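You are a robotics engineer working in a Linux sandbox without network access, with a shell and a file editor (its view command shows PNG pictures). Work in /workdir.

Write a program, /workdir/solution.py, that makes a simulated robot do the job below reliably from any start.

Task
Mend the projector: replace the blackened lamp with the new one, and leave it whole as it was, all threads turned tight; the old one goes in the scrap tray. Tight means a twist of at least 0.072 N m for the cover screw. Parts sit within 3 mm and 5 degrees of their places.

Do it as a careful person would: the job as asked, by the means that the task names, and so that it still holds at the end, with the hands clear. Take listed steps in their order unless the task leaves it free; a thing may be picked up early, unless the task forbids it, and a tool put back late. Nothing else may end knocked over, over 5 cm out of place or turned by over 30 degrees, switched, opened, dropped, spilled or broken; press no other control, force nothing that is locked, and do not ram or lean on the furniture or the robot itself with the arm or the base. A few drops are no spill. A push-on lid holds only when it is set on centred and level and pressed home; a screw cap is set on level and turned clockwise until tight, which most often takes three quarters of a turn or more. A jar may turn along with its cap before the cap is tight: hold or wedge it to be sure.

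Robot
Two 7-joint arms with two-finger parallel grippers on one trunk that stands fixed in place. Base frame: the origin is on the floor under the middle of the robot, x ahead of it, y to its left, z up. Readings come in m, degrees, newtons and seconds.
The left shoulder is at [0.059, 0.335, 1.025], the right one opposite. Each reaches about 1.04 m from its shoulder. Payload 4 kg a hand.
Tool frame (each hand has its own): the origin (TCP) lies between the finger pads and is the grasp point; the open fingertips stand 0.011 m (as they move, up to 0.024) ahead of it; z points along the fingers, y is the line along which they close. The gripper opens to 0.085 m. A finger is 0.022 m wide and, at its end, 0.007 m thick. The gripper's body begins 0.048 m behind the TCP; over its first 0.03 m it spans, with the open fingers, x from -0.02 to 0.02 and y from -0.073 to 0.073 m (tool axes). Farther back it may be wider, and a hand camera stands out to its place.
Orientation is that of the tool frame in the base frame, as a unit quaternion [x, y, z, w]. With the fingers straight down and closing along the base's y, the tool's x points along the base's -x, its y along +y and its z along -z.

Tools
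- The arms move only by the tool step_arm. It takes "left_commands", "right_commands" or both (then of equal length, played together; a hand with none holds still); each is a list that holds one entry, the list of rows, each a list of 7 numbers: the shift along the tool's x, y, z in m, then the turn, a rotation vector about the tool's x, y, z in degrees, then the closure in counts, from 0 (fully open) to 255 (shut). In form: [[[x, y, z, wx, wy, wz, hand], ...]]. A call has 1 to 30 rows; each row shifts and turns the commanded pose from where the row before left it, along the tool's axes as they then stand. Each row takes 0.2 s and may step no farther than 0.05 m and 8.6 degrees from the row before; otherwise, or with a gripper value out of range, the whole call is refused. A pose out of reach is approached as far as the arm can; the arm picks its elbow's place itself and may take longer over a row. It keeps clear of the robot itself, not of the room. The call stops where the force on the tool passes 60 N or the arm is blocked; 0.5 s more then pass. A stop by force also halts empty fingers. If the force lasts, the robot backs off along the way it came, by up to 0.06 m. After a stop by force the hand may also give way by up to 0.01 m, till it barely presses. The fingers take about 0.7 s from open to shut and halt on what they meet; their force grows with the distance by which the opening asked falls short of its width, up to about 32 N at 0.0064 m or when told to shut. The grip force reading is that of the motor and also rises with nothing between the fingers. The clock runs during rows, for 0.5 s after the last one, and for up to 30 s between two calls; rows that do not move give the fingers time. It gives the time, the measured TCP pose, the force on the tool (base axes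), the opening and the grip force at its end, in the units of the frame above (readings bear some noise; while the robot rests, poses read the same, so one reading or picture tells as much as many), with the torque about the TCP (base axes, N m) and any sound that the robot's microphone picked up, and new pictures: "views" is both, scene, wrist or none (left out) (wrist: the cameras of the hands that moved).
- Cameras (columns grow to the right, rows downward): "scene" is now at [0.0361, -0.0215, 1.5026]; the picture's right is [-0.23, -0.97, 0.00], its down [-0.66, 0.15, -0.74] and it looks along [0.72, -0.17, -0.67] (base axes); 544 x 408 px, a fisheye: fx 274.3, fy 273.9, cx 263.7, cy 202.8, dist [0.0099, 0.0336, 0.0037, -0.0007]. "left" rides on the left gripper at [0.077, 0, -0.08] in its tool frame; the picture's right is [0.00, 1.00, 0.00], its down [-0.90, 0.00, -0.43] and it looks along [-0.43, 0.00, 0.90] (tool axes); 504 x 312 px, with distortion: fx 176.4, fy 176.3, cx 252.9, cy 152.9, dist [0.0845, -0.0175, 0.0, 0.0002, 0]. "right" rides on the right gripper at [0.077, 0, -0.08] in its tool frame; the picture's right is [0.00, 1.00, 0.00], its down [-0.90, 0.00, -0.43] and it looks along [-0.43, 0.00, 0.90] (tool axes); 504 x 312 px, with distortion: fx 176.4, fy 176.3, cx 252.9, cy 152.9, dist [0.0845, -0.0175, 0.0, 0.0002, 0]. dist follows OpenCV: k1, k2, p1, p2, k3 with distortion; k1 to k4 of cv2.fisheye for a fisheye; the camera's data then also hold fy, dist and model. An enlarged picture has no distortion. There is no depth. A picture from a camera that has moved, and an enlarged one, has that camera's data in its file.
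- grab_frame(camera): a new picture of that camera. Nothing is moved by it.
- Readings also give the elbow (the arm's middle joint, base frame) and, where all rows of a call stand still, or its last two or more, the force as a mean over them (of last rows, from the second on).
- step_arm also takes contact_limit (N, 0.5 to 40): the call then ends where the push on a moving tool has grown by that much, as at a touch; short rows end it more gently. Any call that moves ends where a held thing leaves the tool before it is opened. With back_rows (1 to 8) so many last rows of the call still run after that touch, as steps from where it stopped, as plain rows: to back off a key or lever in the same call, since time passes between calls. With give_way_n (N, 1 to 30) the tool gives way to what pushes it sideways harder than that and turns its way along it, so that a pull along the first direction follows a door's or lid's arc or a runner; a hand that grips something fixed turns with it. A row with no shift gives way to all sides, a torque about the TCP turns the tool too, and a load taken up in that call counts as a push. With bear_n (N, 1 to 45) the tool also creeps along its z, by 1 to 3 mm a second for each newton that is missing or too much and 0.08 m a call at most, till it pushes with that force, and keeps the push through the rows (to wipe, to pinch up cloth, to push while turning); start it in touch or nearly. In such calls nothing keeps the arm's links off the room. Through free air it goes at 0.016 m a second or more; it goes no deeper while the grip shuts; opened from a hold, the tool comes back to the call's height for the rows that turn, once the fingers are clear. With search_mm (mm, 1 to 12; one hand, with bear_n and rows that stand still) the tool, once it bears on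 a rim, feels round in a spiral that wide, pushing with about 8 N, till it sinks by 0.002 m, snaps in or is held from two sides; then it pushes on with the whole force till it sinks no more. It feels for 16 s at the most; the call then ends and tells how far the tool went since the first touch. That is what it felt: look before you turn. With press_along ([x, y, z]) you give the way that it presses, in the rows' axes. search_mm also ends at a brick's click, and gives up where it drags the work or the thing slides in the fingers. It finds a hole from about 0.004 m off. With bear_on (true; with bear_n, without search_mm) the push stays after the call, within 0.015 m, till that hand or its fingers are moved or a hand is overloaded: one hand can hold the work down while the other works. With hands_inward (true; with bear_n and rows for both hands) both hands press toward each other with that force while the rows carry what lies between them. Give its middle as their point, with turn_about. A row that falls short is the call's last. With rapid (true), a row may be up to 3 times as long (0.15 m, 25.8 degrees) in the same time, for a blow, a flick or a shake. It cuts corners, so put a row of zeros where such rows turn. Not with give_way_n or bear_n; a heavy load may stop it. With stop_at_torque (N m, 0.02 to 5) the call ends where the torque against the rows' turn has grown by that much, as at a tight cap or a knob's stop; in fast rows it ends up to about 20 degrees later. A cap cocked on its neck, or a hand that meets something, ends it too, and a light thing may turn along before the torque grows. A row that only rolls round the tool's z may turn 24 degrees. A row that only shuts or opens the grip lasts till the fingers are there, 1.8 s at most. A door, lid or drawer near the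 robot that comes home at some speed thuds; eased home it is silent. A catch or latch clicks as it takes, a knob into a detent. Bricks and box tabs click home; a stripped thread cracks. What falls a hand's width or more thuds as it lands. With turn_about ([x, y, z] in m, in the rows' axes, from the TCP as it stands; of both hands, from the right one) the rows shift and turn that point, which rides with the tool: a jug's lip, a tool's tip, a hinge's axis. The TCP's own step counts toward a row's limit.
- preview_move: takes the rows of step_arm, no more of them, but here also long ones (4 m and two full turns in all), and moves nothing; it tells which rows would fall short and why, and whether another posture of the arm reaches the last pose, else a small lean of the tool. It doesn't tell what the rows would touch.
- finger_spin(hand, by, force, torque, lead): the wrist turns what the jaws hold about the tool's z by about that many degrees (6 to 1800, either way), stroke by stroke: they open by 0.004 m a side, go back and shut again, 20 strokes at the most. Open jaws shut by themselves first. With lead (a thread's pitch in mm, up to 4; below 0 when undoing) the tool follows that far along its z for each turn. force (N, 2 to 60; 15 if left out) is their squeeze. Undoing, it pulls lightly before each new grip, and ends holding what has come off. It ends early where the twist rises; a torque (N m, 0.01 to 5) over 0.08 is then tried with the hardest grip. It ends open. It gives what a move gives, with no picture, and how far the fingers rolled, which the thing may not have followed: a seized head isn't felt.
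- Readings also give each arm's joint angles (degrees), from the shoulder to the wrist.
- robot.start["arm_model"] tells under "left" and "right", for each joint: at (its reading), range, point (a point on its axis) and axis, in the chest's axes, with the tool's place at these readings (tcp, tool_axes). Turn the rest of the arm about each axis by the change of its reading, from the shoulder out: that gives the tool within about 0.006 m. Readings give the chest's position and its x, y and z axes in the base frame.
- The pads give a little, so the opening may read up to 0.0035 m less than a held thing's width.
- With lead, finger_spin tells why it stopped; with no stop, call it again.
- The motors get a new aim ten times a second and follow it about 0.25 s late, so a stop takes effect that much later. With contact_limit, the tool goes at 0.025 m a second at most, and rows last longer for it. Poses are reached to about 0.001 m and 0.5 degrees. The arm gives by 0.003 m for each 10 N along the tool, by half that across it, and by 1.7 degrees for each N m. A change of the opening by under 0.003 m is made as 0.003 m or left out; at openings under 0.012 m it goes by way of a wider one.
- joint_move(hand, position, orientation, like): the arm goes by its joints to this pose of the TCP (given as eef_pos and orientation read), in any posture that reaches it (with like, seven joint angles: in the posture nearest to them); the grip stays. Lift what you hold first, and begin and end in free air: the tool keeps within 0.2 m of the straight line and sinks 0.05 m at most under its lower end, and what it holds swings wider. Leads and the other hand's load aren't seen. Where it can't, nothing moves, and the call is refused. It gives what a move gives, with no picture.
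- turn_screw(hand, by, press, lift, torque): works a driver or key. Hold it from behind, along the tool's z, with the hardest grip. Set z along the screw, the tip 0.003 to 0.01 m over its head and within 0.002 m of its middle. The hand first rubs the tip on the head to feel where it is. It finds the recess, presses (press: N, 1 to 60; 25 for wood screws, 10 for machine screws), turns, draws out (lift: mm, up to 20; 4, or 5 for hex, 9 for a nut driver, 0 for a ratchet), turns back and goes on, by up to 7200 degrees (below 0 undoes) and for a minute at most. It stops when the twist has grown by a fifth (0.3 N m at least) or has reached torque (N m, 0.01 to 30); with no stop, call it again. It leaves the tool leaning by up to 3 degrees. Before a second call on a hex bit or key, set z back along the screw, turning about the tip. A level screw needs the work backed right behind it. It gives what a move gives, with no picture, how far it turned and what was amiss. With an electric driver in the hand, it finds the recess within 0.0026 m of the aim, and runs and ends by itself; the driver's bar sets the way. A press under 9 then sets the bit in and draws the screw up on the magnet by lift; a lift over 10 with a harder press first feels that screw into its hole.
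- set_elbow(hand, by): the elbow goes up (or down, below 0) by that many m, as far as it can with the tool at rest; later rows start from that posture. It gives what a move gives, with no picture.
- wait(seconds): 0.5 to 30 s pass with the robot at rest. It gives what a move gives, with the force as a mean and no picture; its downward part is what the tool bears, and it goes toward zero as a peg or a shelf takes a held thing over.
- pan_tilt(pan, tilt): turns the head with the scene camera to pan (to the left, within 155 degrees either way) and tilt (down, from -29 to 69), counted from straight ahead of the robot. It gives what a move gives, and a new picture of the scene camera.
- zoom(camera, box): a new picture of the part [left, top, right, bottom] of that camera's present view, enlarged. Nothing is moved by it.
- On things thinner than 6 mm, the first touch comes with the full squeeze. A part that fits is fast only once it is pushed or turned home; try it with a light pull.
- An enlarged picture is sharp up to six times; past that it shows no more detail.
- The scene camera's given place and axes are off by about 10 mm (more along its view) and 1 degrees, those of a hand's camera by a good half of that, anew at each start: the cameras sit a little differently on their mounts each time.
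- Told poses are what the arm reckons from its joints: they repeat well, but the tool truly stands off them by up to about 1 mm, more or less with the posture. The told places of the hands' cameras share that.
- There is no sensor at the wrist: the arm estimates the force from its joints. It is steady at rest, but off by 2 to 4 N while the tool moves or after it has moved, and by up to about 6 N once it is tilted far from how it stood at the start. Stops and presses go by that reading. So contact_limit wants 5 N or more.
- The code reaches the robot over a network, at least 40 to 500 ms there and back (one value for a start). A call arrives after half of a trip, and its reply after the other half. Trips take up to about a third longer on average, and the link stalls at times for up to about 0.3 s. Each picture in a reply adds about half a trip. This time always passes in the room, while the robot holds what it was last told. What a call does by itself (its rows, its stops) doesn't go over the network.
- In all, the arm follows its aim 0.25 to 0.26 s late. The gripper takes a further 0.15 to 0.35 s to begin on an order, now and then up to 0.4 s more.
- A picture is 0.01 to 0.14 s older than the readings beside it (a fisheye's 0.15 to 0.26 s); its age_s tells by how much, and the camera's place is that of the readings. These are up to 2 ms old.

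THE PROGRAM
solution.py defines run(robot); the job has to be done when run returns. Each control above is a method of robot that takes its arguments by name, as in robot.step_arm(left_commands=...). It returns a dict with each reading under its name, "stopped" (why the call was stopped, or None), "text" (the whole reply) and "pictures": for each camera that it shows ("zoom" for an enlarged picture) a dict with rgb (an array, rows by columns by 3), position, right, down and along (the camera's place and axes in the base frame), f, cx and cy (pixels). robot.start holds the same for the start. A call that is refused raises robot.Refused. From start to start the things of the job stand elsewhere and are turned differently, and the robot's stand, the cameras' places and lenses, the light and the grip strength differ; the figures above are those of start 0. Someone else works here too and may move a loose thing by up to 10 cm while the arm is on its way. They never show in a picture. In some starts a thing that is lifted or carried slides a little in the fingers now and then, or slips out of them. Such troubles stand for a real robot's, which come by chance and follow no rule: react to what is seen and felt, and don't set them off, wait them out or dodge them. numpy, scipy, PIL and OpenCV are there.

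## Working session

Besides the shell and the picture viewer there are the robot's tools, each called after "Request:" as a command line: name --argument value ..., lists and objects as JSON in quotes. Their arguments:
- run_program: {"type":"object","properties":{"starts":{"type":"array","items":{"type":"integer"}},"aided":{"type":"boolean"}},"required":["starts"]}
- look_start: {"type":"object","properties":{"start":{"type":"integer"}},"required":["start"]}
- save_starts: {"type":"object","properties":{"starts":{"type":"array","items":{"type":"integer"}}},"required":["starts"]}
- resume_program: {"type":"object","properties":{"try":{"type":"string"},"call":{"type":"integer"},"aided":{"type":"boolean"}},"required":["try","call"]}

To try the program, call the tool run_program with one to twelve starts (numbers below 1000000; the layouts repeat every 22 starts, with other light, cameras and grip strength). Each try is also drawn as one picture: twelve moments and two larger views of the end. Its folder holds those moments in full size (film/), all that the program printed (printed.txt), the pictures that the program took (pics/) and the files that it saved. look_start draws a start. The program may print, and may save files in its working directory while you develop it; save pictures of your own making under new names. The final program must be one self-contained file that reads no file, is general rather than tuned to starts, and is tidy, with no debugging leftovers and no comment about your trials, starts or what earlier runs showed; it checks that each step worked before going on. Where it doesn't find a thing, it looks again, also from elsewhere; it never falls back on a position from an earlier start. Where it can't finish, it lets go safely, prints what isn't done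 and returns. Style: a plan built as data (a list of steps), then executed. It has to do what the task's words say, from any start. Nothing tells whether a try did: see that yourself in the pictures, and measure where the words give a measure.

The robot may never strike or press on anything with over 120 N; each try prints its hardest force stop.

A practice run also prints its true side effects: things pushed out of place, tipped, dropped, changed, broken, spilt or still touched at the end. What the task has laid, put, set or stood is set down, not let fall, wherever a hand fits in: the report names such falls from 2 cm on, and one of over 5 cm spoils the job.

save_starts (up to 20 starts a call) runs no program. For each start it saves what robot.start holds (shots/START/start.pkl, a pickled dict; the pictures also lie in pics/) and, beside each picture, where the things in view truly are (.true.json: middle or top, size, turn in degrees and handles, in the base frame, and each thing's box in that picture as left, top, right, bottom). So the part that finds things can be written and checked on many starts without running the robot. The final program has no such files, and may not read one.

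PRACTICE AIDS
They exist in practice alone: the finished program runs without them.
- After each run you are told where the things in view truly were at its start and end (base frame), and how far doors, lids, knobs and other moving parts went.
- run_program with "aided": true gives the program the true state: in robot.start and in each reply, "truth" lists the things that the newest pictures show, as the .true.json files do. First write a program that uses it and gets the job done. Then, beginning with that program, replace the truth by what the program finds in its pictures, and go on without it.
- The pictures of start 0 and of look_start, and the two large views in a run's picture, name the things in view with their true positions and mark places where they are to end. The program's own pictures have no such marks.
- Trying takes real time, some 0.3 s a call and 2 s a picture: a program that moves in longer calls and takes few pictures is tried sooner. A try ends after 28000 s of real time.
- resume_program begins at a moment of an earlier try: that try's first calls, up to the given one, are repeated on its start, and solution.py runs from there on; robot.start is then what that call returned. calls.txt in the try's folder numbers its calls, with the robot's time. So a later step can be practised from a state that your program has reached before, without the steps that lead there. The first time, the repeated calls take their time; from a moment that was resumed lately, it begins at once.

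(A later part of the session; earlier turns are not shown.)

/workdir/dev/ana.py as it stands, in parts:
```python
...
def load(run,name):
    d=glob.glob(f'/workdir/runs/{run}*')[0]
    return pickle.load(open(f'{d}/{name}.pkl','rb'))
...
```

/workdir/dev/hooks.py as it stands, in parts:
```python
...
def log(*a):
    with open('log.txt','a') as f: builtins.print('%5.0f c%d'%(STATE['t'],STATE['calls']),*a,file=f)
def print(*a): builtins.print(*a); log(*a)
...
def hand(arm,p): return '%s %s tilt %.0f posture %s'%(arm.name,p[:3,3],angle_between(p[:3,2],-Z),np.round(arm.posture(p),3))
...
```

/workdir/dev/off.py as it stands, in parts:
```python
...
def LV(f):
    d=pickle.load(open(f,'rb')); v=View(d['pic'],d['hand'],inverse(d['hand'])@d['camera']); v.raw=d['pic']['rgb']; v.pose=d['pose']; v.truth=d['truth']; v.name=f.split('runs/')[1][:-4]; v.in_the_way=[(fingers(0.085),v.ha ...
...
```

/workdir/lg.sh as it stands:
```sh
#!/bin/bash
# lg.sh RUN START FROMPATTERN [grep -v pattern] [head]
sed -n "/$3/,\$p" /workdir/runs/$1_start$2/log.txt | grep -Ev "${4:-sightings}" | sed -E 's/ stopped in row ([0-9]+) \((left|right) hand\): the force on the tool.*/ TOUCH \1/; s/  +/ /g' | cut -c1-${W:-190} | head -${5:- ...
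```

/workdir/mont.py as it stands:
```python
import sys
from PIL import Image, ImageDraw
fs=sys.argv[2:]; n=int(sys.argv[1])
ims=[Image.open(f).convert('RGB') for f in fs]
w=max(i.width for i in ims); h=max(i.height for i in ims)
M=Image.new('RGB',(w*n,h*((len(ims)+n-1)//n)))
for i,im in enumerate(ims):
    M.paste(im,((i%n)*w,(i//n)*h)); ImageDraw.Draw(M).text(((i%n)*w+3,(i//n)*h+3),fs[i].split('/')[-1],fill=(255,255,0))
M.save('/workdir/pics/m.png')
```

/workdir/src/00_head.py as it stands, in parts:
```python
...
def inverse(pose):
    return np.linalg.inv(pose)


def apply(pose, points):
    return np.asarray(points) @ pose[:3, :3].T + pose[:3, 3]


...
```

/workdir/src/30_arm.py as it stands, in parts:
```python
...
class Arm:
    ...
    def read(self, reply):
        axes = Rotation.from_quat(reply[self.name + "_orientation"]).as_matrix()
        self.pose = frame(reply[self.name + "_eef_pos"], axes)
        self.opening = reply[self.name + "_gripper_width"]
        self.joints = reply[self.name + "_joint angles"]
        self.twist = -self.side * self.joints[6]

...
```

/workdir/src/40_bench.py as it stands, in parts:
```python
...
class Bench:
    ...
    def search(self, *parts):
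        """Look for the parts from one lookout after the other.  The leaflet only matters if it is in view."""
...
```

```bash
cd /workdir && ls runs/035_start20 | head -100 | tr '\n' ' '; python3 mont.py 2 runs/035_start20/v051*.jpg runs/035_start20/v057*.jpg runs/035_start2/v056*.jpg runs/035_start2/v058*.jpg; W=200 ./lg.sh 035 19 'STEP fit the new' 'sightings' 50
```

```text
calls.txt film film.png log.txt pics printed.txt solution.py v001_wide.jpg v001_wide.pkl v002_projector.jpg v002_projector.pkl v003_projector.jpg v003_projector.pkl v004_wide.jpg v004_wide.pkl v005_leaflet.jpg v005_leaflet.pkl v006_wide.jpg v006_wide.pkl v007_scraptray.jpg v007_scraptray.pkl v008_wide.jpg v008_wide.pkl v009_screwdriver.jpg v009_screwdriver.pkl v010_screwdriver.jpg v010_screwdriver.pkl v011_screwdriver.jpg v011_screwdriver.pkl v012_wide.jpg v012_wide.pkl v013_newlamp.jpg v013_newlamp.pkl v014_newlamp.jpg v014_newlamp.pkl v015_newlamp.jpg v015_newlamp.pkl v016_wide.jpg v016_wide.pkl v017_screwdriver.jpg v017_screwdriver.pkl v018_screwdriver.jpg v018_screwdriver.pkl v019_screwdriver.jpg v019_screwdriver.pkl v020_wide.jpg v020_wide.pkl v021_newlamp.jpg v021_newlamp.pkl v022_screwdriver.jpg v022_screwdriver.pkl v023_projector.jpg v023_projector.pkl v024_slots.jpg v024_slots.pkl v025_projector.jpg v025_projector.pkl v026_slots.jpg v026_slots.pkl v027_screwdriver.jpg v027_screwdriver.pkl v028_projector.jpg v028_projector.pkl v029_grip.jpg v029_grip.pkl v030_projector.jpg v030_projector.pkl v031_grip.jpg v031_grip.pkl v032_grip.jpg v032_grip.pkl v033_screwdriver.jpg v033_screwdriver.pkl v034_projector.jpg v034_projector.pkl v035_slots.jpg v035_slots.pkl v036_projector.jpg v036_projector.pkl v037_slots.jpg v037_slots.pkl v038_projector.jpg v038_projector.pkl v039_projector.jpg v039_projector.pkl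 v040_projector.jpg v040_projector.pkl v041_spots.jpg v041_spots.pkl v042_projector.jpg v042_projector.pkl v043_grip.jpg v043_grip.pkl v044_cover.jpg v044_cover.pkl v045_spots.jpg v045_spots.pkl v046_projector.jpg v046_projector.pkl v047_grip.jpg  668 c333 STEP fit the new lamp real 721
 668 c333 grasp new lamp cost 4.5 right [ 0.8212 -0.1835 0.7895] tilt 15 posture [ 0.7 69.541 59.616 4.682]
 668 c333 grasp new lamp cost 4.5 right [ 0.8212 -0.1835 0.7895] tilt 15 posture [ 0.7 69.541 59.616 4.682]
 686 c339 examine right new lamp v051 score 0.94 [ 0.8241 -0.1858 0.7395] d 0.24 err [0.1 0.2 0. ] yaw 0.0/0.0 tilt 0.0/0
 701 c347 taken new lamp w 0.0249 g 38.9 j [4.1, 67.4, -28.6, 29.7, 27.1, 71.2, -3.0]
 708 c351 examine right projector v052 score 0.74 [ 0.5758 -0.0251 0.8069] d 0.24 err [-1.1 0.5 -0.3] yaw -110.8/-112.0 tilt 0.0/0
 708 c352 grip new lamp v053 sc 0.75 moved [-11.3 0.7 7.9] turn [ -0.4 -15.1 -0.7] w 0.0249 new err [ -0.2 1.9 -11.9] yaw -95.2/-96.0 tilt 15.4/0
 725 c359 right 29 {'contact_limit': 6} [0.574, -0.0144, 0.8641] F [-1.5, -2.9, 0.3] T 0.2 w 0.0249 g 38.6 j [43, 63, -4, 43, 27, 93, -129] TOUCH 24
 725 c359 touched [-0. 0.7 -1.1] right [ 0.574 -0.0151 0.8652] tilt 30 posture [ 0.689 63.484 93.13 -128.143]
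 726 c360 right 4 {'bear_n': 10} [0.5738, -0.013, 0.8633] F [-3.7, -1.1, 9.7] T 0.08 w 0.0249 g 39.1 j [43, 63, -3, 44, 28, 92, -130] 
 726 c360 home [-0.2 2.1 -1.9]
 734 c365 examine right projector v054 score 0.72 [ 0.5759 -0.0249 0.8071] d 0.25 err [-1. 0.7 -0.1] yaw -110.7/-112.0 tilt 0.0/0
 734 c365 STEP put the heat shield back real 773
 734 c365 grasp heat shield cost 0.7 right [ 0.5974 -0.466 0.8056] tilt 0 posture [ 0.561 47.139 51.415 81.97 ]
 743 c369 examine right heat shield v055 score 0.86 [ 0.5975 -0.4665 0.7394] d 0.24 err [-0.5 -0.5 -0.6] yaw -111.7/-112.0 tilt 0.0/0
 761 c379 taken heat shield w 0.0389 g 38.5 j [-35.4, 47.5, -41.7, 75.6, 32.0, 68.4, 59.8]
 767 c383 examine right projector v056 score 0.39 [ 0.5753 -0.0261 0.8076] d 0.24 err [-1.4 -0.6 0.4] yaw -111.0/-112.0 tilt 0.0/0
 767 c385 examine right projector v058 score 0.23 [0.5905 0.0137 0.8085] d 0.24 err [-29.2 -71.6 1.3] yaw 68.5/-112.0 tilt 0.0/0
 767 c386 examine right projector v059 score 0.20 [ 0.5673 -0.0471 0.8031] d 0.25 err [ -52.4 -132.5 -4.1] yaw 68.6/-112.0 tilt 0.0/0
 767 c387 examine right projector v060 score 0.24 [ 0.5703 -0.0017 0.8169] d 0.23 err [-84.1 -12.6 9.7] yaw -18.7/-112.0 tilt 0.0/0
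 775 c390 examine right projector v061 score 0.44 [ 0.5765 -0.0268 0.8082] d 0.49 err [-0.3 -1.2 1. ] yaw -111.0/-112.0 tilt 0.0/0
 780 c397 examine right projector v063 score 0.47 [ 0.5746 -0.0277 0.8115] d 0.37 err [-2. -2.2 4.3] yaw -111.0/-112.0 tilt 0.0/0
 780 c398 examine right projector v064 score 0.00 [ 0.8082 -0.2498 0.8061] d 0.49 err [ 266.4 -299.2 -1.1] yaw 161.0/-112.0 tilt 0.0/0
 780 c399 examine right projector v065 score 0.23 [ 0.5824 -0.0043 0.8062] d 0.39 err [-42.7 -87.2 -1. ] yaw 62.9/-112.0 tilt 0.0/0
 789 c401 examine right projector v066 score 0.47 [ 0.5765 -0.0274 0.8098] d 0.50 err [-0.1 -1.9 2.6] yaw -111.0/-112.0 tilt 0.0/0
 793 c408 examine right projector v068 score 0.53 [ 0.5768 -0.0273 0.8131] d 0.38 err [-1.4 -1.2 5.9] yaw -109.5/-112.0 tilt 0.0/0
 793 c409 examine right projector v069 score 0.19 [ 0.5138 -0.2068 0.8067] d 0.42 err [ -79.9 -177.4 -0.5] yaw -94.1/-112.0 tilt 0.0/0
 793 c410 examine right projector v070 score 0.00 [ 0.5416 -0.1513 0.8053] d 0.40 err [ -85. -129.1 -1.9] yaw -61.2/-112.0 tilt 0.0/0
 801 c412 examine right projector v071 score 0.47 [ 0.5764 -0.027 0.8108] d 0.50 err [-0.2 -1.5 3.6] yaw -111.0/-112.0 tilt 0.0/0
 805 c419 examine right projector v073 score 0.00 [ 0.4858 -0.2899 0.8069] d 0.45 err [-110.9 -260.4 -0.3] yaw -91.3/-112.0 tilt 0.0/0
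 805 c420 examine right projector v074 score 0.00 [ 0.5716 -0.4324 0.8063] d 0.40 err [ -15.2 -520.8 -0.9] yaw 100.9/-112.0 tilt 0.0/0
 805 c421 examine right projector v075 score 0.15 [ 0.5274 -0.0761 0.8104] d 0.54 err [-21.5 -72.4 3.2] yaw -145.5/-112.0 tilt 0.0/0
 813 c428 examine right projector v077 score 0.17 [ 0.4971 -0.337 0.8064] d 0.55 err [-111.2 -308.5 -0.8] yaw -80.0/-112.0 tilt 0.0/0
 813 c429 examine right projector v078 score 0.10 [ 0.4673 -0.6017 0.8077] d 0.41 err [-152.4 -687.1 0.5] yaw 68.7/-112.0 tilt 0.0/0
 813 c430 examine right projector v079 score 0.00 [ 0.48 -0.4971 0.8078] d 0.45 err [-121.9 -586.5 0.6] yaw 86.2/-112.0 tilt 0.0/0
 813 c430 TROUBLE found no projector ['refit', 'carry', 'put', 'approach', 'confirm', 'search']
 813 c430 STEP put the heat shield back real 865
 813 c430 taken heat shield w 0.0389 g 38.7 j [-53.9, 21.0, -19.8, 79.0, 10.3, 56.5, -6.7]
 824 c433 examine right projector v080 score 0.44 [ 0.5754 -0.0258 0.8058] d 0.24 err [-1.4 -0.2 -1.4] yaw -110.9/-112.0 tilt 0.0/0
 824 c435 examine right projector v082 score 0.46 [ 0.5757 -0.0255 0.8053] d 0.24 err [ -43.8 -110.9 -1.9] yaw 68.8/-112.0 tilt 0.0/0
 824 c436 examine right projector v083 score 0.19 [ 0.5583 -0.0701 0.8043] d 0.26 err [ -61.1 -155.6 -2.9] yaw 68.9/-112.0 tilt 0.0/0
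 824 c437 examine right projector v084 score 0.25 [ 0.5935 -0.0018 0.8133] d 0.24 err [-63.1 -21.1 6.1] yaw -10.4/-112.0 tilt 0.0/0
 833 c440 examine right projector v085 score 0.36 [ 0.5731 -0.0249 0.8096] d 0.52 err [ -46.8 -110.3 2.4] yaw 68.4/-112.0 tilt 0.0/0
 835 c442 examine right projector v086 score 0.38 [ 0.5732 -0.0247 0.8094] d 0.52 err [-2.8 0.6 2.2] yaw -111.7/-112.0 tilt 0.0/0
 842 c449 examine right projector v088 score 0.46 [ 0.5743 -0.0274 0.8118] d 0.37 err [-2.3 -1.9 4.6] yaw -111.1/-112.0 tilt 0.0/0
 842 c450 examine right projector v089 score 0.07 [ 0.6655 -0.0568 0.8164] d 0.40 err [126.3 -77.6 9.2] yaw -171.1/-112.0 tilt 0.0/0
 842 c451 examine right projector v090 score 0.00 [ 0.8339 -0.2098 0.8079] d 0.50 err [ 294.4 -251.1 0.7] yaw 169.0/-112.0 tilt 0.0/0
 851 c453 examine right projector v091 score 0.55 [ 0.5761 -0.0278 0.8103] d 0.50 err [-0.2 -2.4 3.1] yaw -111.4/-112.0 tilt 0.0/0
 854 c460 examine right projector v093 score 0.52 [ 0.5767 -0.0271 0.8116] d 0.39 err [-1.7 -1. 4.4] yaw -109.2/-112.0 tilt 0.0/0
 854 c461 examine right projector v094 score 0.21 [ 0.5142 -0.2065 0.8068] d 0.42 err [ -92.5 -177.6 -0.4] yaw -81.7/-112.0 tilt 0.0/0
```

View /workdir/pics/m.png

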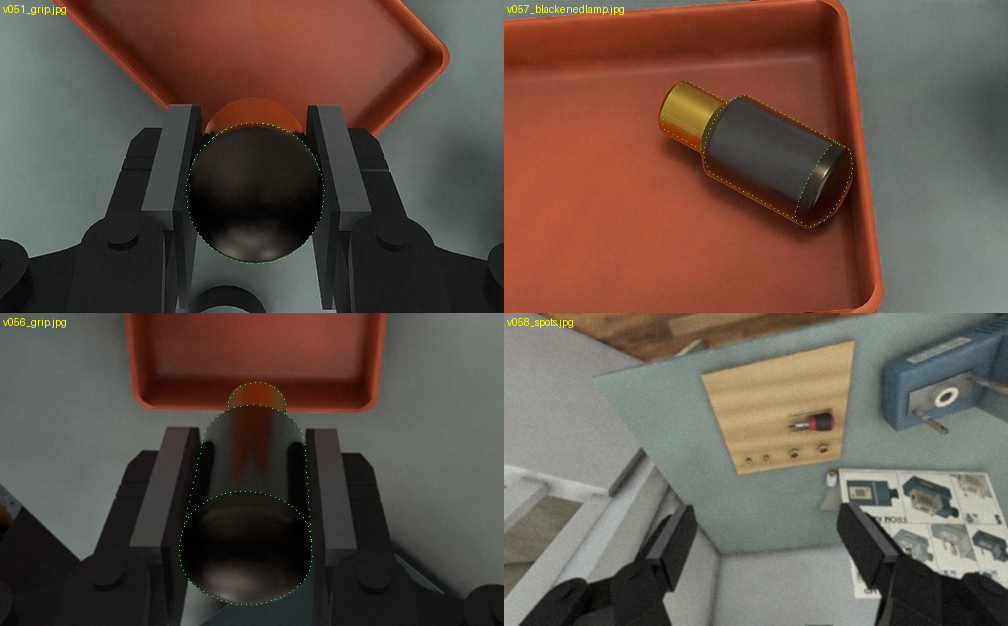

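```bash
cd /workdir && grep -h " grip " runs/034_*/log.txt /dev/null | sed -E 's/  +/ /g' | cut -c1-170 | head -0; for d in runs/034_* runs/035_*; do grep " grip " $d/log.txt | sed -E "s/  +/ /g; s/^ *[0-9]+ c[0-9]+ grip/${d#runs/}/" | cut -c1-170; done | grep -v screwdriver
```

```text
034_start0 cover origin moved [-0. -0.1 0. ] turn [ 0. -0. 0.] w 0.054 new err [0.7 0.3 1.5] yaw -82.6/-83.0 tilt 0.3/0 old err [0.7 0.3 1.5] yaw -82.6/-83.0 tilt 0.3/0
034_start0 heat shield origin moved [-0.1 0. 0.1] turn [-0. -0. 0.] w 0.0388 new err [ 0.2 -0.7 1.6] yaw -82.9/-83.0 tilt 0.2/0 old err [ 0.3 -0.8 1.7] yaw -82.9/-83.0 ti
034_start0 blackened lamp origin moved [ 1.2 -0.2 -0.2] turn [0.2 1.1 0. ] w 0.0248 new err [ 1.1 -0.6 1.4] yaw -71.8/-72.0 tilt 1.1/0 old err [ 0.5 -0.4 1.1] yaw -71.8/-
034_start0 new lamp origin moved [ 0.1 -0.1 -0.1] turn [ 0.2 -0. 0. ] w 0.0248 new err [-0.7 1. -2.3] yaw -67.7/100.0 tilt 0.2/0 old err [-0.7 1.1 -2.4] yaw -67.7/100.0 t
034_start0 heat shield origin moved [-2.3 0.1 -0.1] turn [-0.1 -2.3 -0. ] w 0.0388 new err [-0.5 -0. 0.6] yaw -82.4/-83.0 tilt 2.3/0 old err [-0.3 -0.9 0.7] yaw -82.4/-83
034_start0 cover origin moved [ 0.1 0.1 -0. ] turn [-0. 0. -0.] w 0.054 new err [-0.1 0. 0. ] yaw -82.5/-82.0 tilt 0.2/0 old err [-0. 0.1 0. ] yaw -82.5/-82.0 tilt 0.2/0
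034_start13 new lamp origin moved [-0.1 0.1 0.1] turn [-0.1 -0.1 0. ] w 0.0248 new err [-0.3 0.5 -2.1] yaw 0.0/70.0 tilt 0.2/0 old err [-0.2 0.5 -2. ] yaw 0.1/70.0 tilt 0
035_start10 cover v050 sc 0.93 moved [-0.6 0.1 0.4] turn [-0. -0.1 0. ] w 0.054 new err [ 0.5 -1.1 -1.6] yaw 14.3/14.0 tilt 0.2/0
035_start10 heat shield v054 sc 0.81 moved [-14.7 0. -10.6] turn [ -0.2 -21.9 0.2] w 0.0389 new err [-4. -0.6 5.3] yaw -16.4/-16.0 tilt 21.7/0
035_start10 blackened lamp v061 sc 0.79 moved [-1.6 -0.3 1.5] turn [ 0.4 -0.6 1.2] w 0.0248 new err [ 0. -0.3 -1.4] yaw -42.0/-41.0 tilt 0.9/0
035_start13 new lamp v020 sc 0.89 moved [ 0.5 0.3 -1.6] turn [-0.2 0. -0.8] w 0.0248 new err [ 0.2 0.4 -0.2] yaw 0.9/70.0 tilt 0.5/0
035_start19 cover v041 sc 0.97 moved [-0.3 0. 6.2] turn [-0. -0.2 -0. ] w 0.054 new err [ 0.3 -0.6 -0.4] yaw -111.4/-111.0 tilt 0.5/1
035_start19 heat shield v045 sc 0.71 moved [-0.3 -0.1 -0.6] turn [ 0. -0.6 -0.4] w 0.0389 new err [-0. 0.3 -0.2] yaw -111.4/-112.0 tilt 0.4/0
035_start19 blackened lamp v049 sc 0.72 moved [-0.8 0.1 0.2] turn [ 0.3 -0.4 -0.2] w 0.0249 new err [-0.3 -0.6 -0.3] yaw 88.0/78.0 tilt 0.6/0
035_start19 new lamp v053 sc 0.75 moved [-11.3 0.7 7.9] turn [ -0.4 -15.1 -0.7] w 0.0249 new err [ -0.2 1.9 -11.9] yaw -95.2/-96.0 tilt 15.4/0
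035_start2 cover v048 sc 0.96 moved [-0.2 -0.2 5.6] turn [ 0.2 -0.2 -0. ] w 0.054 new err [-0. 0.7 -0.6] yaw -77.0/-77.0 tilt 0.1/0
035_start2 heat shield v052 sc 0.71 moved [-0.3 0. -0.1] turn [ 0. -0.5 0.1] w 0.0388 new err [-0. -0.6 -0.4] yaw -77.0/-77.0 tilt 0.6/0
035_start2 blackened lamp v056 sc 0.66 moved [-1.5 0.3 1. ] turn [-0.3 -0.3 0. ] w 0.0248 new err [-0.6 -1.4 -1.5] yaw 57.6/57.0 tilt 0.5/0
035_start20 cover v043 sc 0.97 moved [ 0.1 -0.1 0.6] turn [-0.1 -0.2 0. ] w 0.0541 new err [-0.8 0.5 -0.4] yaw -78.4/-78.0 tilt 0.2/0
035_start20 heat shield v047 sc 0.80 moved [ 0.3 -0.1 -0.5] turn [-0. -0.5 0.8] w 0.0388 new err [-0.6 -0.4 -0.1] yaw -79.2/-79.0 tilt 0.8/0
035_start20 blackened lamp v051 sc 0.84 moved [-9.4 -0.1 -4.4] turn [ 0.1 -12.1 0.2] w 0.0248 new err [-4.5 -2.7 -1. ] yaw 5.6/5.0 tilt 12.1/0
035_start21 new lamp v020 sc 0.85 moved [-0.9 -0.1 1. ] turn [-0.1 0.2 -0.3] w 0.0249 new err [-1.7 0.1 -0.8] yaw 0.3/23.0 tilt 0.3/0
035_start6 new lamp v021 sc 0.78 moved [-0.2 0.2 1.2] turn [0.1 1.1 0.4] w 0.0248 new err [ 0.2 -1.4 -0.8] yaw -0.5/56.0 tilt 1.0/1
035_start6 cover v042 sc 0.59 moved [4.7 0.6 7.5] turn [-0.8 18.3 -1.6] w 0.054 new err [-3.6 -6.2 7.4] yaw -115.9/-117.0 tilt 18.4/0
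035_start6 cover v044 sc 0.60 moved [-0.6 -0.4 0.8] turn [-1.1 -0.4 -1.9] w 0.054 new err [-1.1 -5.7 9.3] yaw -84.2/-88.0 tilt 0.4/18
```

```bash
cd /workdir && for d in runs/034_* runs/035_*; do grep " grip " $d/log.txt | sed -E "s/  +/ /g; s/^ *[0-9]+ c[0-9]+ grip/${d#runs/}/" | cut -c1-170; done | grep screwdriver | sed 's/screwdriver//; s/ yaw [^ ]*//'
```

```text
034_start0  origin moved [-0.9 -0.6 1.8] turn [ 0.1 -0.4 -0.1] w 0.036 new err [ 2.7 -1.9 0.9] tilt 1.0/84 old err [ 1. -1.3 0.7] yaw -5.3/161.0
034_start0  origin moved [ 0.4 0.1 -0.7] turn [0. 0.4 0.1] w 0.036 new err [ 2.2 -0.8 1.5] tilt 0.1/83 old err [ 2.6 -0.9 1.5] yaw -5.2/160.0 ti
034_start0  origin moved [ 0.8 0.5 -1.9] turn [-0.1 0.6 0.2] w 0.036 new err [ 0.7 1.3 -0.8] tilt 84.1/1 old err [ 1. 1.6 -2.4] yaw 95.8/-86.0 t
034_start0  origin moved [-0.5 -0.3 1. ] turn [0. 0.1 0. ] w 0.0356 new err [ 0.5 -1.1 0.3] tilt 0.1/83 old err [-0.7 -0.6 0.2] yaw -5.3/158.0 t
034_start0  origin moved [-0.5 0.1 0.9] turn [-0. -0.4 0.1] w 0.0351 new err [ 0.6 -1.2 1.1] tilt 0.3/84 old err [-0.1 -1.1 1.1] yaw -5.7/156.0 
034_start0  origin moved [ 0. 0.2 -0.2] turn [-0.1 -1.4 0.1] w 0.0351 new err [ 0.4 1.4 -0.3] tilt 82.1/4 old err [ 0.5 1.6 -1.6] yaw 97.6/-84.0
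034_start0  origin moved [-0.6 -0.1 1.1] turn [0.3 0. 0.1] w 0.0351 new err [1. 0.3 1.3] tilt 0.0/83 old err [-0.3 0.5 1.2] yaw -5.1/167.0 tilt 
034_start0  origin moved [ 0.3 -0.6 -0.9] turn [ 0.2 0.7 -0.4] w 0.0351 new err [ 1.2 -0.7 0.7] tilt 1.0/83 old err [ 1.6 -0.4 0.6] yaw -5.4/172
034_start0  origin moved [ 0.1 -0.2 -0.2] turn [ 0. -0.7 -0.2] w 0.0349 new err [ 0. 0.9 -0.9] tilt 82.9/5 old err [-0. 1.1 -1.7] yaw 99.9/-81.
034_start0  origin moved [-0.2 0. 0.5] turn [-0. 0.7 0.1] w 0.0356 new err [1.3 1.4 0.9] tilt 0.3/84 old err [0.3 1.5 0.8] yaw -5.0/-174.0 tilt
034_start0  origin moved [ 0.1 0.1 -0.2] turn [ 0. -0.9 0. ] w 0.0356 new err [-0.6 1.4 -0.2] tilt 82.7/1 old err [-0.5 1.6 -1.2] yaw 98.3/-80.0
034_start0  origin moved [-0.2 0. 0.3] turn [-0. 0.1 0.1] w 0.0356 new err [-0.7 1.6 -0.7] tilt 0.3/83 old err [-0.9 1.2 -0.8] yaw 71.9/-102.0 
034_start0  origin moved [-0.4 -0.2 0.9] turn [ 0.1 -1.1 -0.1] w 0.0356 new err [-0.5 0.7 -0.2] tilt 0.8/84 old err [-0.5 0.6 -0.1] yaw 100.8/-
034_start0  origin moved [ 0.4 0.3 -1.2] turn [-0.1 0.6 0.1] w 0.0356 new err [-0.7 1.7 -0.2] tilt 84.0/1 old err [-0.5 1.7 -1. ] yaw 99.1/-80.0
034_start13  origin moved [-0.5 -0.1 1. ] turn [ 0.1 -0.1 -0.1] w 0.0355 new err [ 1. -0.1 1.2] tilt 0.2/84 old err [-0. -0.1 1. ] yaw 0.7/178.0 
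034_start13  origin moved [ 0.3 -0.3 -0.9] turn [ 0.1 0.8 -0.2] w 0.0355 new err [ 1.4 -0.5 0.9] tilt 1.3/83 old err [ 1.6 -0.4 1. ] yaw -0.6/17
034_start13  origin moved [ 0.3 -0. -0.7] turn [-0. -0.4 0. ] w 0.0355 new err [-0.6 0.8 1.2] tilt 83.0/1 old err [-0.6 1. 0.1] yaw 90.1/-90.0 t
034_start13  origin moved [-0.2 -0.1 0.4] turn [ 0. 0.4 -0.1] w 0.0355 new err [1.1 0.1 2. ] tilt 0.5/84 old err [0.3 0.2 2. ] yaw -0.3/176.0 ti
034_start13  origin moved [ 0.1 -0.1 -0.2] turn [ 0. -0.7 -0.1] w 0.0355 new err [ 0.9 0.8 -0.1] tilt 82.7/1 old err [ 0.8 0.9 -0.8] yaw 89.1/-9
034_start13  origin moved [-0.4 -0.1 0.7] turn [ 0.1 0.4 -0.1] w 0.0355 new err [ 1. -0.2 0.1] tilt 0.4/84 old err [-0.1 -0.2 -0.1] yaw 0.8/-176
034_start13  origin moved [ 0.5 -0. -0.8] turn [-0. -0.5 0. ] w 0.0355 new err [-0.5 -0.1 0.5] tilt 83.2/0 old err [-0.5 0.3 -0.8] yaw 87.7/-92.
034_start13  origin moved [-0.7 0. 1.4] turn [-0. -0.1 -0. ] w 0.0355 new err [1.1 0.1 1. ] tilt 0.5/84 old err [-0.3 0.1 0.7] yaw 0.7/-174.0 ti
034_start13  origin moved [ 0.8 -0.1 -1.5] turn [ 0. -0. -0.] w 0.0355 new err [-0.1 0.9 0.9] tilt 83.5/1 old err [-0.1 1.4 -0.8] yaw 87.9/-91.0
035_start10  v037 sc 0.84 moved [-0. -2.2 0.5] turn [-0.2 -0.9 -1.9] w 0.0353 new err [ 0.7 -1.2 1.2] tilt 1.9/83
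035_start10  v039 sc 0.85 moved [ 0.7 0.5 -1.9] turn [-0.1 1.9 0.5] w 0.0349 new err [ 1.1 -2. 0.4] tilt 2.1/81
035_start10  v040 sc 0.91 moved [ 0.7 0.5 -1.4] turn [0. 0.2 0.3] w 0.0344 new err [-0.1 -0.6 -0.7] tilt 83.8/10
035_start13  v028 sc 0.88 moved [0.1 1.2 1.9] turn [0. 0.5 1.6] w 0.036 new err [ 1.7 -0.2 1.3] tilt 1.2/84
035_start13  v030 sc 0.86 moved [ 0. -0.6 -0.8] turn [-0.2 0.8 -0.5] w 0.0355 new err [1.3 0.5 0.6] tilt 1.2/84
035_start13  v031 sc 0.88 moved [ 0.9 -0.3 -2.7] turn [-0.5 1. -0.4] w 0.0355 new err [0.1 0.5 0.5] tilt 84.7/1
035_start16  v071 sc 0.87 moved [-0.1 0.1 0.2] turn [-0. 0.4 -0.2] w 0.0355 new err [ 0.5 -0.3 -0.5] tilt 0.4/84
035_start16  v073 sc 0.88 moved [-0. -0.1 -0.4] turn [ 0.1 0.6 -0.1] w 0.0355 new err [ 0.8 -0.9 -0.4] tilt 0.6/84
035_start16  v074 sc 0.85 moved [ 0.4 -0.1 -0.6] turn [-0.2 0. -0.1] w 0.0355 new err [-0.1 0.6 -1.8] tilt 83.7/1
035_start16  v082 sc 0.83 moved [ 0.1 0.6 -0.3] turn [-0.2 0.5 0.4] w 0.0355 new err [ 0.3 0.8 -1.8] tilt 84.3/0
035_start19  v028 sc 0.90 moved [-0.2 0.5 1.1] turn [ 0.1 -0. 1.2] w 0.0356 new err [0.2 1.8 0.4] tilt 1.3/84
035_start19  v030 sc 0.89 moved [-0. -0.2 0.2] turn [ 0.1 0.2 -0.2] w 0.0356 new err [0.3 1.5 0.5] tilt 0.2/84
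035_start19  v031 sc 0.87 moved [ 0.6 -0.3 -1.2] turn [ 0.1 0. -0.2] w 0.0356 new err [ 0.1 1.6 -1.2] tilt 83.3/1
035_start2  v035 sc 0.87 moved [-0.3 0.7 1.4] turn [-0.2 -0.1 0.8] w 0.0356 new err [-0.3 -1.5 0.8] tilt 0.9/84
035_start2  v037 sc 0.87 moved [ 0.4 -0.2 -0.9] turn [-0.2 0.5 -0.1] w 0.0356 new err [-0.3 -1.1 1. ] tilt 0.8/83
035_start2  v038 sc 0.87 moved [ 0.3 -0.2 -0.5] turn [-0.3 -0.1 -0.3] w 0.0356 new err [-0.5 0.5 -0.8] tilt 83.2/1
035_start20  v029 sc 0.84 moved [ 0.5 -0.5 0.4] turn [0.1 0. 0.3] w 0.0355 new err [ 0.1 -0.1 1.6] tilt 0.5/84
035_start20  v031 sc 0.85 moved [ 0.6 0.1 -1.9] turn [0.2 1.9 0.1] w 0.0355 new err [ 0.3 -1. 0.9] tilt 1.9/82
035_start20  v032 sc 0.89 moved [ 0.5 0.1 -1.7] turn [-0.1 0.8 0.1] w 0.0355 new err [-0.4 0.9 -0.3] tilt 84.2/1
035_start21  v028 sc 0.79 moved [ 0.3 0.3 -0.1] turn [-0.3 0.8 0.6] w 0.0356 new err [0.9 0.5 1.3] tilt 1.0/83
035_start21  v030 sc 0.84 moved [-0.1 0. 0.1] turn [-0.4 0.1 -0. ] w 0.0356 new err [0.4 0.5 1.3] tilt 0.3/84
035_start21  v031 sc 0.85 moved [ 0.4 -0.1 -1.3] turn [-0.4 0.9 -0.3] w 0.0356 new err [-0.8 0.9 -0.1] tilt 84.2/1
035_start3  v029 sc 0.85 moved [-0.5 -0.2 1.9] turn [-0.2 -0.1 -0.4] w 0.0344 new err [ 2. -0.1 1.5] tilt 0.2/84
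035_start3  v031 sc 0.86 moved [ 0.5 0.1 -1.4] turn [-0.2 0.8 -0. ] w 0.0344 new err [ 0.5 -0.7 0.1] tilt 0.8/83
035_start3  v032 sc 0.87 moved [-0. -0.1 0.1] turn [-0.1 -0.1 -0.1] w 0.0344 new err [0.2 1. 0.7] tilt 83.3/9
035_start3  v046 sc 0.93 moved [-8.8 0.7 15.1] turn [ -0. -11.7 0.2] w 0.034 new err [1.6 0. 1.5] tilt 11.8/95
035_start3  v048 sc 0.94 moved [-4.5 -0.1 3.8] turn [ 0.1 -3.8 -0.2] w 0.034 new err [2.7 1.1 1.8] tilt 3.9/87
035_start6  v029 sc 0.89 moved [-0.1 1.1 1.3] turn [-0.2 0.4 0.7] w 0.0356 new err [ 1.7 0.3 -0.1] tilt 0.7/84
035_start6  v031 sc 0.92 moved [-0.1 -0. -0. ] turn [-0.2 0.1 -0. ] w 0.0356 new err [2. 0.4 0.5] tilt 0.3/84
035_start6  v032 sc 0.85 moved [ 1.1 0.2 -2.6] turn [-0.3 1. -0. ] w 0.0356 new err [ 1.3 0.3 -0.4] tilt 84.4/1
```

```bash
cd /workdir && cat dev/off.py; python3 mont.py 2 runs/035_start6/v042*.jpg runs/035_start10/v054*.jpg runs/035_start19/v053*.jpg runs/035_start3/v046*.jpg; W=200 ./lg.sh 035 6 'STEP take the cover' 'sightings' 30;  W=220 ./lg.sh 035 3 'STEP break' 'sightings|examine' 50
```

```text
import sys,glob,pickle,time
for f in sorted(glob.glob('/workdir/src/[0123]*.py')): exec(compile(open(f).read(),f,'exec'))
from PIL import Image
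np.set_printoptions(precision=4,suppress=True,linewidth=160)
def LV(f):
    d=pickle.load(open(f,'rb')); v=View(d['pic'],d['hand'],inverse(d['hand'])@d['camera']); v.raw=d['pic']['rgb']; v.pose=d['pose']; v.truth=d['truth']; v.name=f.split('runs/')[1][:-4]; v.in_the_way=[(fingers(0.085),v.hand)]; return v
def draw(v,shapes,pose,k=1):
    im=cv2.resize(v.raw,None,fx=k,fy=k,interpolation=cv2.INTER_CUBIC)
    for t,_,px,n in outline(v,shapes,pose,5):
        for u in px:
            if abs(u)<3000: cv2.circle(im,(int(round((u.real+.5)*k-.5)),int(round((u.imag+.5)*k-.5))),0 if k==1 else 1,(0,255,0),-1)
    return im
def crop(v,im,pose,mid,r,k):
    c=(v.project(apply(pose,mid))+.5)*k; r=int(r); im=cv2.copyMakeBorder(im,r,r,r,r,cv2.BORDER_CONSTANT); return im[int(c.imag):int(c.imag)+2*r,int(c.real):int(c.real)+2*r]
def mont(ims,n,name='m'):
    h=max(i.shape[0] for i in ims); w=max(i.shape[1] for i in ims); M=np.zeros((h*((len(ims)+n-1)//n),w*n,3),np.uint8)
    for i,im in enumerate(ims): M[h*(i//n):h*(i//n)+im.shape[0],w*(i%n):w*(i%n)+im.shape[1]]=im
    Image.fromarray(M).save(f'/workdir/pics/{name}.png')
def true_lamp(v,name='lamp'):
    t=v.truth.get(name)
    if not t: return None
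    t=t[0]
    if t['tilt']<10: return frame(np.array(t['centre'])-.0285*Z)
def tune(make,g,views,poses,slack,steps=(.6,.3,.15)):
    g=np.array(g,float)
    def sc(g,poses):
        t=0
        for v,P in zip(views,poses):
            for tint,_,px,n in outline(v,make(g),P,2):
                ok=v.shows(px,2); s=agreement(pick_up_pixels(v.slope(tint,1.2),px),n,tint)[ok]; t+=np.sqrt(np.maximum(s,0)).mean()*ok.sum()**.5 if ok.any() else 0
        return t
    for st in steps:
        poses=[fit([v],make(g),P,slack).pose for v,P in zip(views,poses)]; b=sc(g,poses)
        for _ in range(3):
          for i in range(len(g)):
            for d in(st,-st):
                h=g.copy(); h[i]+=d; s=sc(h,poses)
                if s>b: b,g=s,h; break
    return g,poses
 481 c264 STEP take the cover off real 563
 492 c270 spots v040 [[0.55, 0.5], [0.59, 0.55], [0.66, 0.58], [0.51, 0.55], [0.55, 0.59], [0.61, 0.62], [0.69, 0.63], [0.72, 0.57], [0.58, 0.45], [0.57, 0.33], [0.62, 0.49], [0.51, 0.64]]
 492 c270 grasp cover cost 1.0 left [0.6691 0.0842 0.8698] tilt 0 posture [ 0.677 57.27 76.548 85.171]
 502 c274 examine left projector v041 score 0.97 [0.6688 0.084 0.8074] d 0.24 err [-0.8 0.3 0.2] yaw -116.3/-116.0 tilt 0.0/0
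 514 c281 taken cover w 0.054 g 45.2 j [36.7, 60.1, 58.3, 37.2, -47.9, 97.3, -69.2]
 520 c285 grip cover v042 sc 0.59 moved [4.7 0.6 7.5] turn [-0.8 18.3 -1.6] w 0.054 new err [-3.6 -6.2 7.4] yaw -115.9/-117.0 tilt 18.4/0
 530 c292 left 29 {'contact_limit': 6} [0.5547, 0.5185, 0.8364] F [-0.4, 1.1, 1.0] T 0.1 w 0.054 g 45.0 j [-4, 59, 50, 68, -46, 89, -8] TOUCH 6
 530 c292 TROUBLE the cover does not rest on the table ['set_aside', 'carry', 'put']
 534 c294 STEP take the cover off real 630
 541 c297 spots v043 [[0.61, 0.56], [0.66, 0.58], [0.61, 0.62], [0.69, 0.64], [0.55, 0.64], [0.59, 0.5], [0.58, 0.44], [0.72, 0.56], [0.57, 0.35], [0.66, 0.52]]
 541 c297 taken cover w 0.054 g 44.8 j [27.7, 14.2, 9.1, 89.9, 6.7, 61.4, 148.3]
 551 c301 grip cover v044 sc 0.60 moved [-0.6 -0.4 0.8] turn [-1.1 -0.4 -1.9] w 0.054 new err [-1.1 -5.7 9.3] yaw -84.2/-88.0 tilt 0.4/18
 562 c308 left 29 {'contact_limit': 6} [0.6073, 0.5768, 0.836] F [0.3, 1.0, 2.0] T -0.11 w 0.054 g 44.8 j [-14, 64, 50, 56, -54, 92, -35] TOUCH 6
 562 c308 TROUBLE the cover does not rest on the table ['set_aside', 'carry', 'put']
 562 c308 Could not take the cover off: the cover does not rest on the table.
 562 c308 END real 687
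 33 c33 STEP break the cover screws loose real 45
 38 c38 slots 0 v020 score 0.84 bearing 62.7 off [0.3 0.4] true [63.0] [(-117.0, 0, 0.887, [0.5, 0.7])]
 43 c43 slots 1 v022 score 0.86 bearing 63.4 off [-0.1 -0.6] true [63.0] [(-117.0, 0, 0.887, [-0.1, -0.3])]
 43 c43 grasp screwdriver cost 2.8 right [ 0.7292 -0.1764 0.778 ] tilt 5 posture [ 0.699 69.56 75.827 -109.601]
 67 c57 taken screwdriver w 0.0355 g 44.6 j [21.2, 65.5, 26.4, 31.7, -18.9, 86.4, -100.7]
 86 c68 preview every row is in reach
 88 c70 grip screwdriver v029 sc 0.85 moved [-0.5 -0.2 1.9] turn [-0.2 -0.1 -0.4] w 0.0344 new err [ 2. -0.1 1.5] yaw 50.0/-131.0 tilt 0.2/84
 95 c76 right 11 {'contact_limit': 5} [0.6158, -0.0609, 0.9654] F [2.7, 1.2, -1.3] T 0.41 w 0.0344 g 45.2 j [-2, 44, -11, 123, -133, 63, -6] TOUCH 7
 101 c77 right 25 {'bear_n': 6} [0.6289, -0.0628, 0.9653] F [0.8, 0.0, 6.3] T 0.29 w 0.0344 g 44.4 j [-5, 66, -8, 56, -65, 95, -56] 
 102 c78 right 3 {} [0.6273, -0.0627, 0.9653] F [1.5, 1.3, 7.1] T 0.34 w 0.0344 g 44.8 j [-6, 63, -8, 65, -67, 89, -52] 
 104 c79 right 7 {'contact_limit': 30} [0.6277, -0.0635, 0.9728] F [0.9, 0.8, -2.6] T 0.18 w 0.0344 g 44.9 j [-6, 62, -8, 65, -67, 90, -53] 
 110 c85 preview every row is in reach
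 112 c87 grip screwdriver v031 sc 0.86 moved [ 0.5 0.1 -1.4] turn [-0.2 0.8 -0. ] w 0.0344 new err [ 0.5 -0.7 0.1] yaw 51.5/-130.0 tilt 0.8/83
 120 c93 right 11 {'contact_limit': 5} [0.6219, 0.0178, 0.9651] F [1.7, 2.3, -0.4] T 0.12 w 0.0344 g 45.0 j [9, 46, -11, 118, -144, 61, -4] TOUCH 7
 125 c94 right 25 {'bear_n': 6} [0.6334, 0.017, 0.9609] F [-1.4, 2.4, 6.6] T 0.31 w 0.0344 g 45.3 j [2, 69, -8, 52, -70, 91, -59] 
 126 c95 right 3 {} [0.6326, 0.0171, 0.9611] F [0.2, 3.0, 5.4] T 0.32 w 0.0344 g 45.1 j [1, 65, -8, 62, -72, 85, -54] 
 128 c96 right 7 {'contact_limit': 30} [0.6338, 0.0148, 0.9678] F [2.0, 1.3, -1.5] T 0.34 w 0.0344 g 44.4 j [1, 64, -8, 61, -72, 85, -56] 
 135 c101 grip screwdriver v032 sc 0.87 moved [-0. -0.1 0.1] turn [-0.1 -0.1 -0.1] w 0.0344 new err [0.2 1. 0.7] yaw 87.3/-93.0 tilt 83.3/9
 150 c108 right 29 {'contact_limit': 6} [0.7301, -0.1747, 0.7789] F [-1.2, 0.2, -1.8] T 0.06 w 0.0344 g 45.2 j [23, 70, 29, 38, -23, 76, -100] TOUCH 25
 161 c118 slots 0 v035 score 0.85 bearing 62.7 off [-0. 0.6] true [63.0] [(-117.0, 0, 0.887, [1.4, -0.6])]
 166 c123 slots 1 v037 score 0.88 bearing 62.6 off [-0.2 -1. ] true [63.0] [(-117.0, 0, 0.887, [0.7, -1.4])]
 166 c123 grasp screwdriver cost 3.2 right [ 0.7322 -0.1748 0.7777] tilt 5 posture [ 0.703 70.443 77.03 -110.749]
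 188 c137 taken screwdriver w 0.0355 g 44.6 j [21.1, 67.0, 29.0, 28.3, -21.5, 89.0, -102.1]
 217 c152 preview every row is in reach
 219 c154 grip screwdriver v046 sc 0.93 moved [-8.8 0.7 15.1] turn [ -0. -11.7 0.2] w 0.034 new err [1.6 0. 1.5] yaw 49.3/58.0 tilt 11.8/95
 227 c160 right 11 {'contact_limit': 5} [0.6158, -0.0622, 0.9615] F [1.1, 1.4, -0.7] T 0.16 w 0.034 g 37.8 j [-1, 36, -12, 120, -129, 45, -14] TOUCH 10
 233 c161 right 25 {'bear_n': 6} [0.628, -0.0654, 0.9603] F [0.1, -1.9, 6.1] T 0.12 w 0.034 g 38.2 j [-5, 61, -10, 59, -56, 88, -59] 
 234 c162 right 3 {} [0.6271, -0.0657, 0.9606] F [1.0, -1.3, 6.2] T 0.33 w 0.034 g 38.0 j [-6, 58, -10, 66, -58, 82, -57] 
 236 c163 right 7 {'contact_limit': 30} [0.6273, -0.0648, 0.9676] F [0.9, 0.1, -2.2] T 0.17 w 0.034 g 38.3 j [-6, 57, -10, 66, -58, 82, -58] 
 242 c169 preview every row is in reach
 244 c171 grip screwdriver v048 sc 0.94 moved [-4.5 -0.1 3.8] turn [ 0.1 -3.8 -0.2] w 0.034 new err [2.7 1.1 1.8] yaw 49.2/-139.0 tilt 3.9/87
 252 c177 right 11 {'contact_limit': 5} [0.6222, 0.015, 0.9601] F [1.2, 0.5, 0.0] T 0.24 w 0.034 g 37.7 j [14, 36, -7, 114, -136, 36, -20] TOUCH 10
 258 c178 right 25 {'bear_n': 6} [0.6348, 0.0122, 0.9589] F [-0.5, -1.3, 6.1] T 0.23 w 0.034 g 37.8 j [4, 61, -7, 55, -57, 83, -65] 
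 259 c179 right 3 {} [0.6334, 0.0118, 0.9589] F [0.6, -0.6, 5.4] T 0.29 w 0.034 g 37.6 j [3, 57, -8, 63, -60, 76, -63] 
 261 c180 right 7 {'contact_limit': 30} [0.6341, 0.012, 0.9659] F [2.2, 0.6, -2.9] T 0.35 w 0.034 g 37.7 j [3, 57, -8, 63, -60, 77, -64] 
 263 c182 TROUBLE no place for the screwdriver ['drive_screws', 'put_driver_back', 'put', 'plan', 'cheapest']
 263 c182 STEP break the cover screws loose real 321
 263 c182 TROUBLE no place for the screwdriver ['drive_screws', 'put_driver_back', 'put', 'plan', 'cheapest']
 263 c182 Could not break the cover screws loose: no place for the screwdriver.
 263 c182 END real 321
```

View /workdir/pics/m.png

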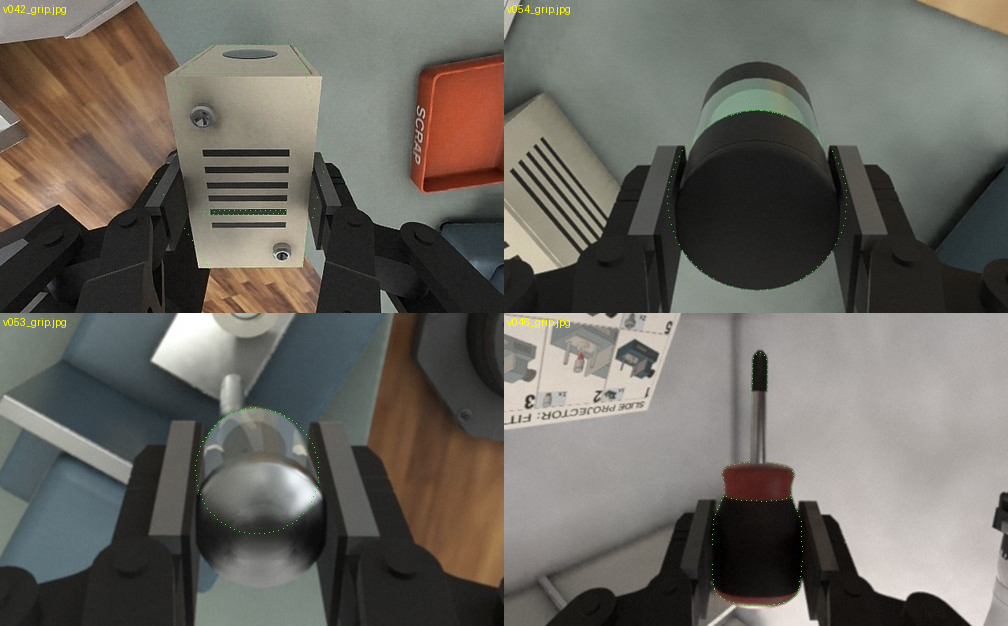

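```bash
cd /workdir && cat > dev/g1.py <<'E'
exec(open('/workdir/dev/off.py').read())
TN={'cover':('lamp cover',.0358),'heat':('heat shield',.033),'blackened':('blackened lamp',.0285),'new':('lamp',.0285)}
import re
for d in sorted(glob.glob('/workdir/runs/035_*')):
    for l in open(d+'/log.txt'):
        m=re.search(r' grip (\w+).* (v\d+) sc',l)
        if m and m[1] in TN:
            v=LV(glob.glob(f'{d}/{m[2]}*.pkl')[0]); n,h=TN[m[1]]; t=v.truth.get(n)
            if not t: print('no truth'); continue
            t=t[0]; c=apply(inverse(v.hand),t['centre'])*1000
            print(d[-8:],m[1],m[2],'centre in tool',c.round(1),'tilt',t['tilt'],'hand lean %.1f'%np.degrees(np.arcsin(v.hand[2,0])),'rel world',((np.array(t['centre'])-v.hand[:3,3])*1000).round(1))
E
python3 dev/g1.py; W=220 ./lg.sh 035 3 'c137 taken' 'xxx' 20; python3 - <<'E'
import pickle
d=pickle.load(open('/workdir/runs/035_start6/v042_grip.pkl','rb')); print(d['truth']['lamp cover'])
E
```

```text
_start10 cover v050 centre in tool [-2.  -1.2 25.1] tilt 0 hand lean 5.1 rel world [ -0.1   1.3 -25.2]
_start10 heat v054 centre in tool [-1.5 -1.5 32.1] tilt 0 hand lean 5.2 rel world [  1.8   1.2 -32.1]
_start10 blackened v061 centre in tool [-2.3 -0.2 19.6] tilt 0 hand lean -0.4 rel world [ -1.7   1.8 -19.6]
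_start13 new v020 centre in tool [ 0.   0.5 17.5] tilt 0 hand lean -0.4 rel world [ -0.1  -0.6 -17.5]
_start19 cover v041 centre in tool [ 0.2 -0.7 33.2] tilt 1 hand lean -0.3 rel world [ -0.6   0.3 -33.2]
_start19 heat v045 centre in tool [-0.2  0.1 32.4] tilt 0 hand lean -0.2 rel world [  0.   -0.3 -32.4]
_start19 blackened v049 centre in tool [-0.4  0.2 19.8] tilt 0 hand lean -0.3 rel world [  0.2  -0.5 -19.8]
_start19 new v053 centre in tool [-1.4  0.2 19.8] tilt 0 hand lean 14.8 rel world [  0.4  -3.7 -19.5]
5_start2 cover v048 centre in tool [ 0.8 -0.  31.8] tilt 0 hand lean -0.1 rel world [  0.2  -0.7 -31.8]
5_start2 heat v052 centre in tool [-0.3 -0.2 33.2] tilt 0 hand lean 0.4 rel world [  0.4   0.2 -33.2]
5_start2 blackened v056 centre in tool [ 0.1 -0.3 18.9] tilt 0 hand lean -0.1 rel world [ -0.2   0.2 -18.9]
_start20 cover v043 centre in tool [-0.  -0.7 26.3] tilt 0 hand lean -0.1 rel world [  0.7   0.2 -26.3]
_start20 heat v047 centre in tool [ 0.1  0.5 33.1] tilt 0 hand lean -0.1 rel world [  0.8   0.2 -33.1]
_start20 blackened v051 centre in tool [-1.2  0.2 18.3] tilt 0 hand lean 19.9 rel world [  4.3   2.8 -17.6]
_start21 new v020 centre in tool [-0.6  0.4 19.8] tilt 0 hand lean 5.4 rel world [  1.4  -0.2 -19.8]
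5_start6 new v021 centre in tool [-1.7 -1.2 19.8] tilt 1 hand lean 10.2 rel world [  1.    2.  -19.8]
5_start6 cover v042 centre in tool [ 0.7  0.4 43.8] tilt 0 hand lean 0.1 rel world [  0.7   0.5 -43.8]
5_start6 cover v044 centre in tool [ 1.4  0.7 44.1] tilt 18 hand lean -18.0 rel world [  0.8 -12.3 -42.4]
[{'name': 'lamp cover', 'centre': [0.548, 0.503, 0.853], 'size': [0.1, 0.054, 0.082], 'yaw': -117.0, 'tilt': 0, 'foot_top_z': [0.813, 0.894]}]
```

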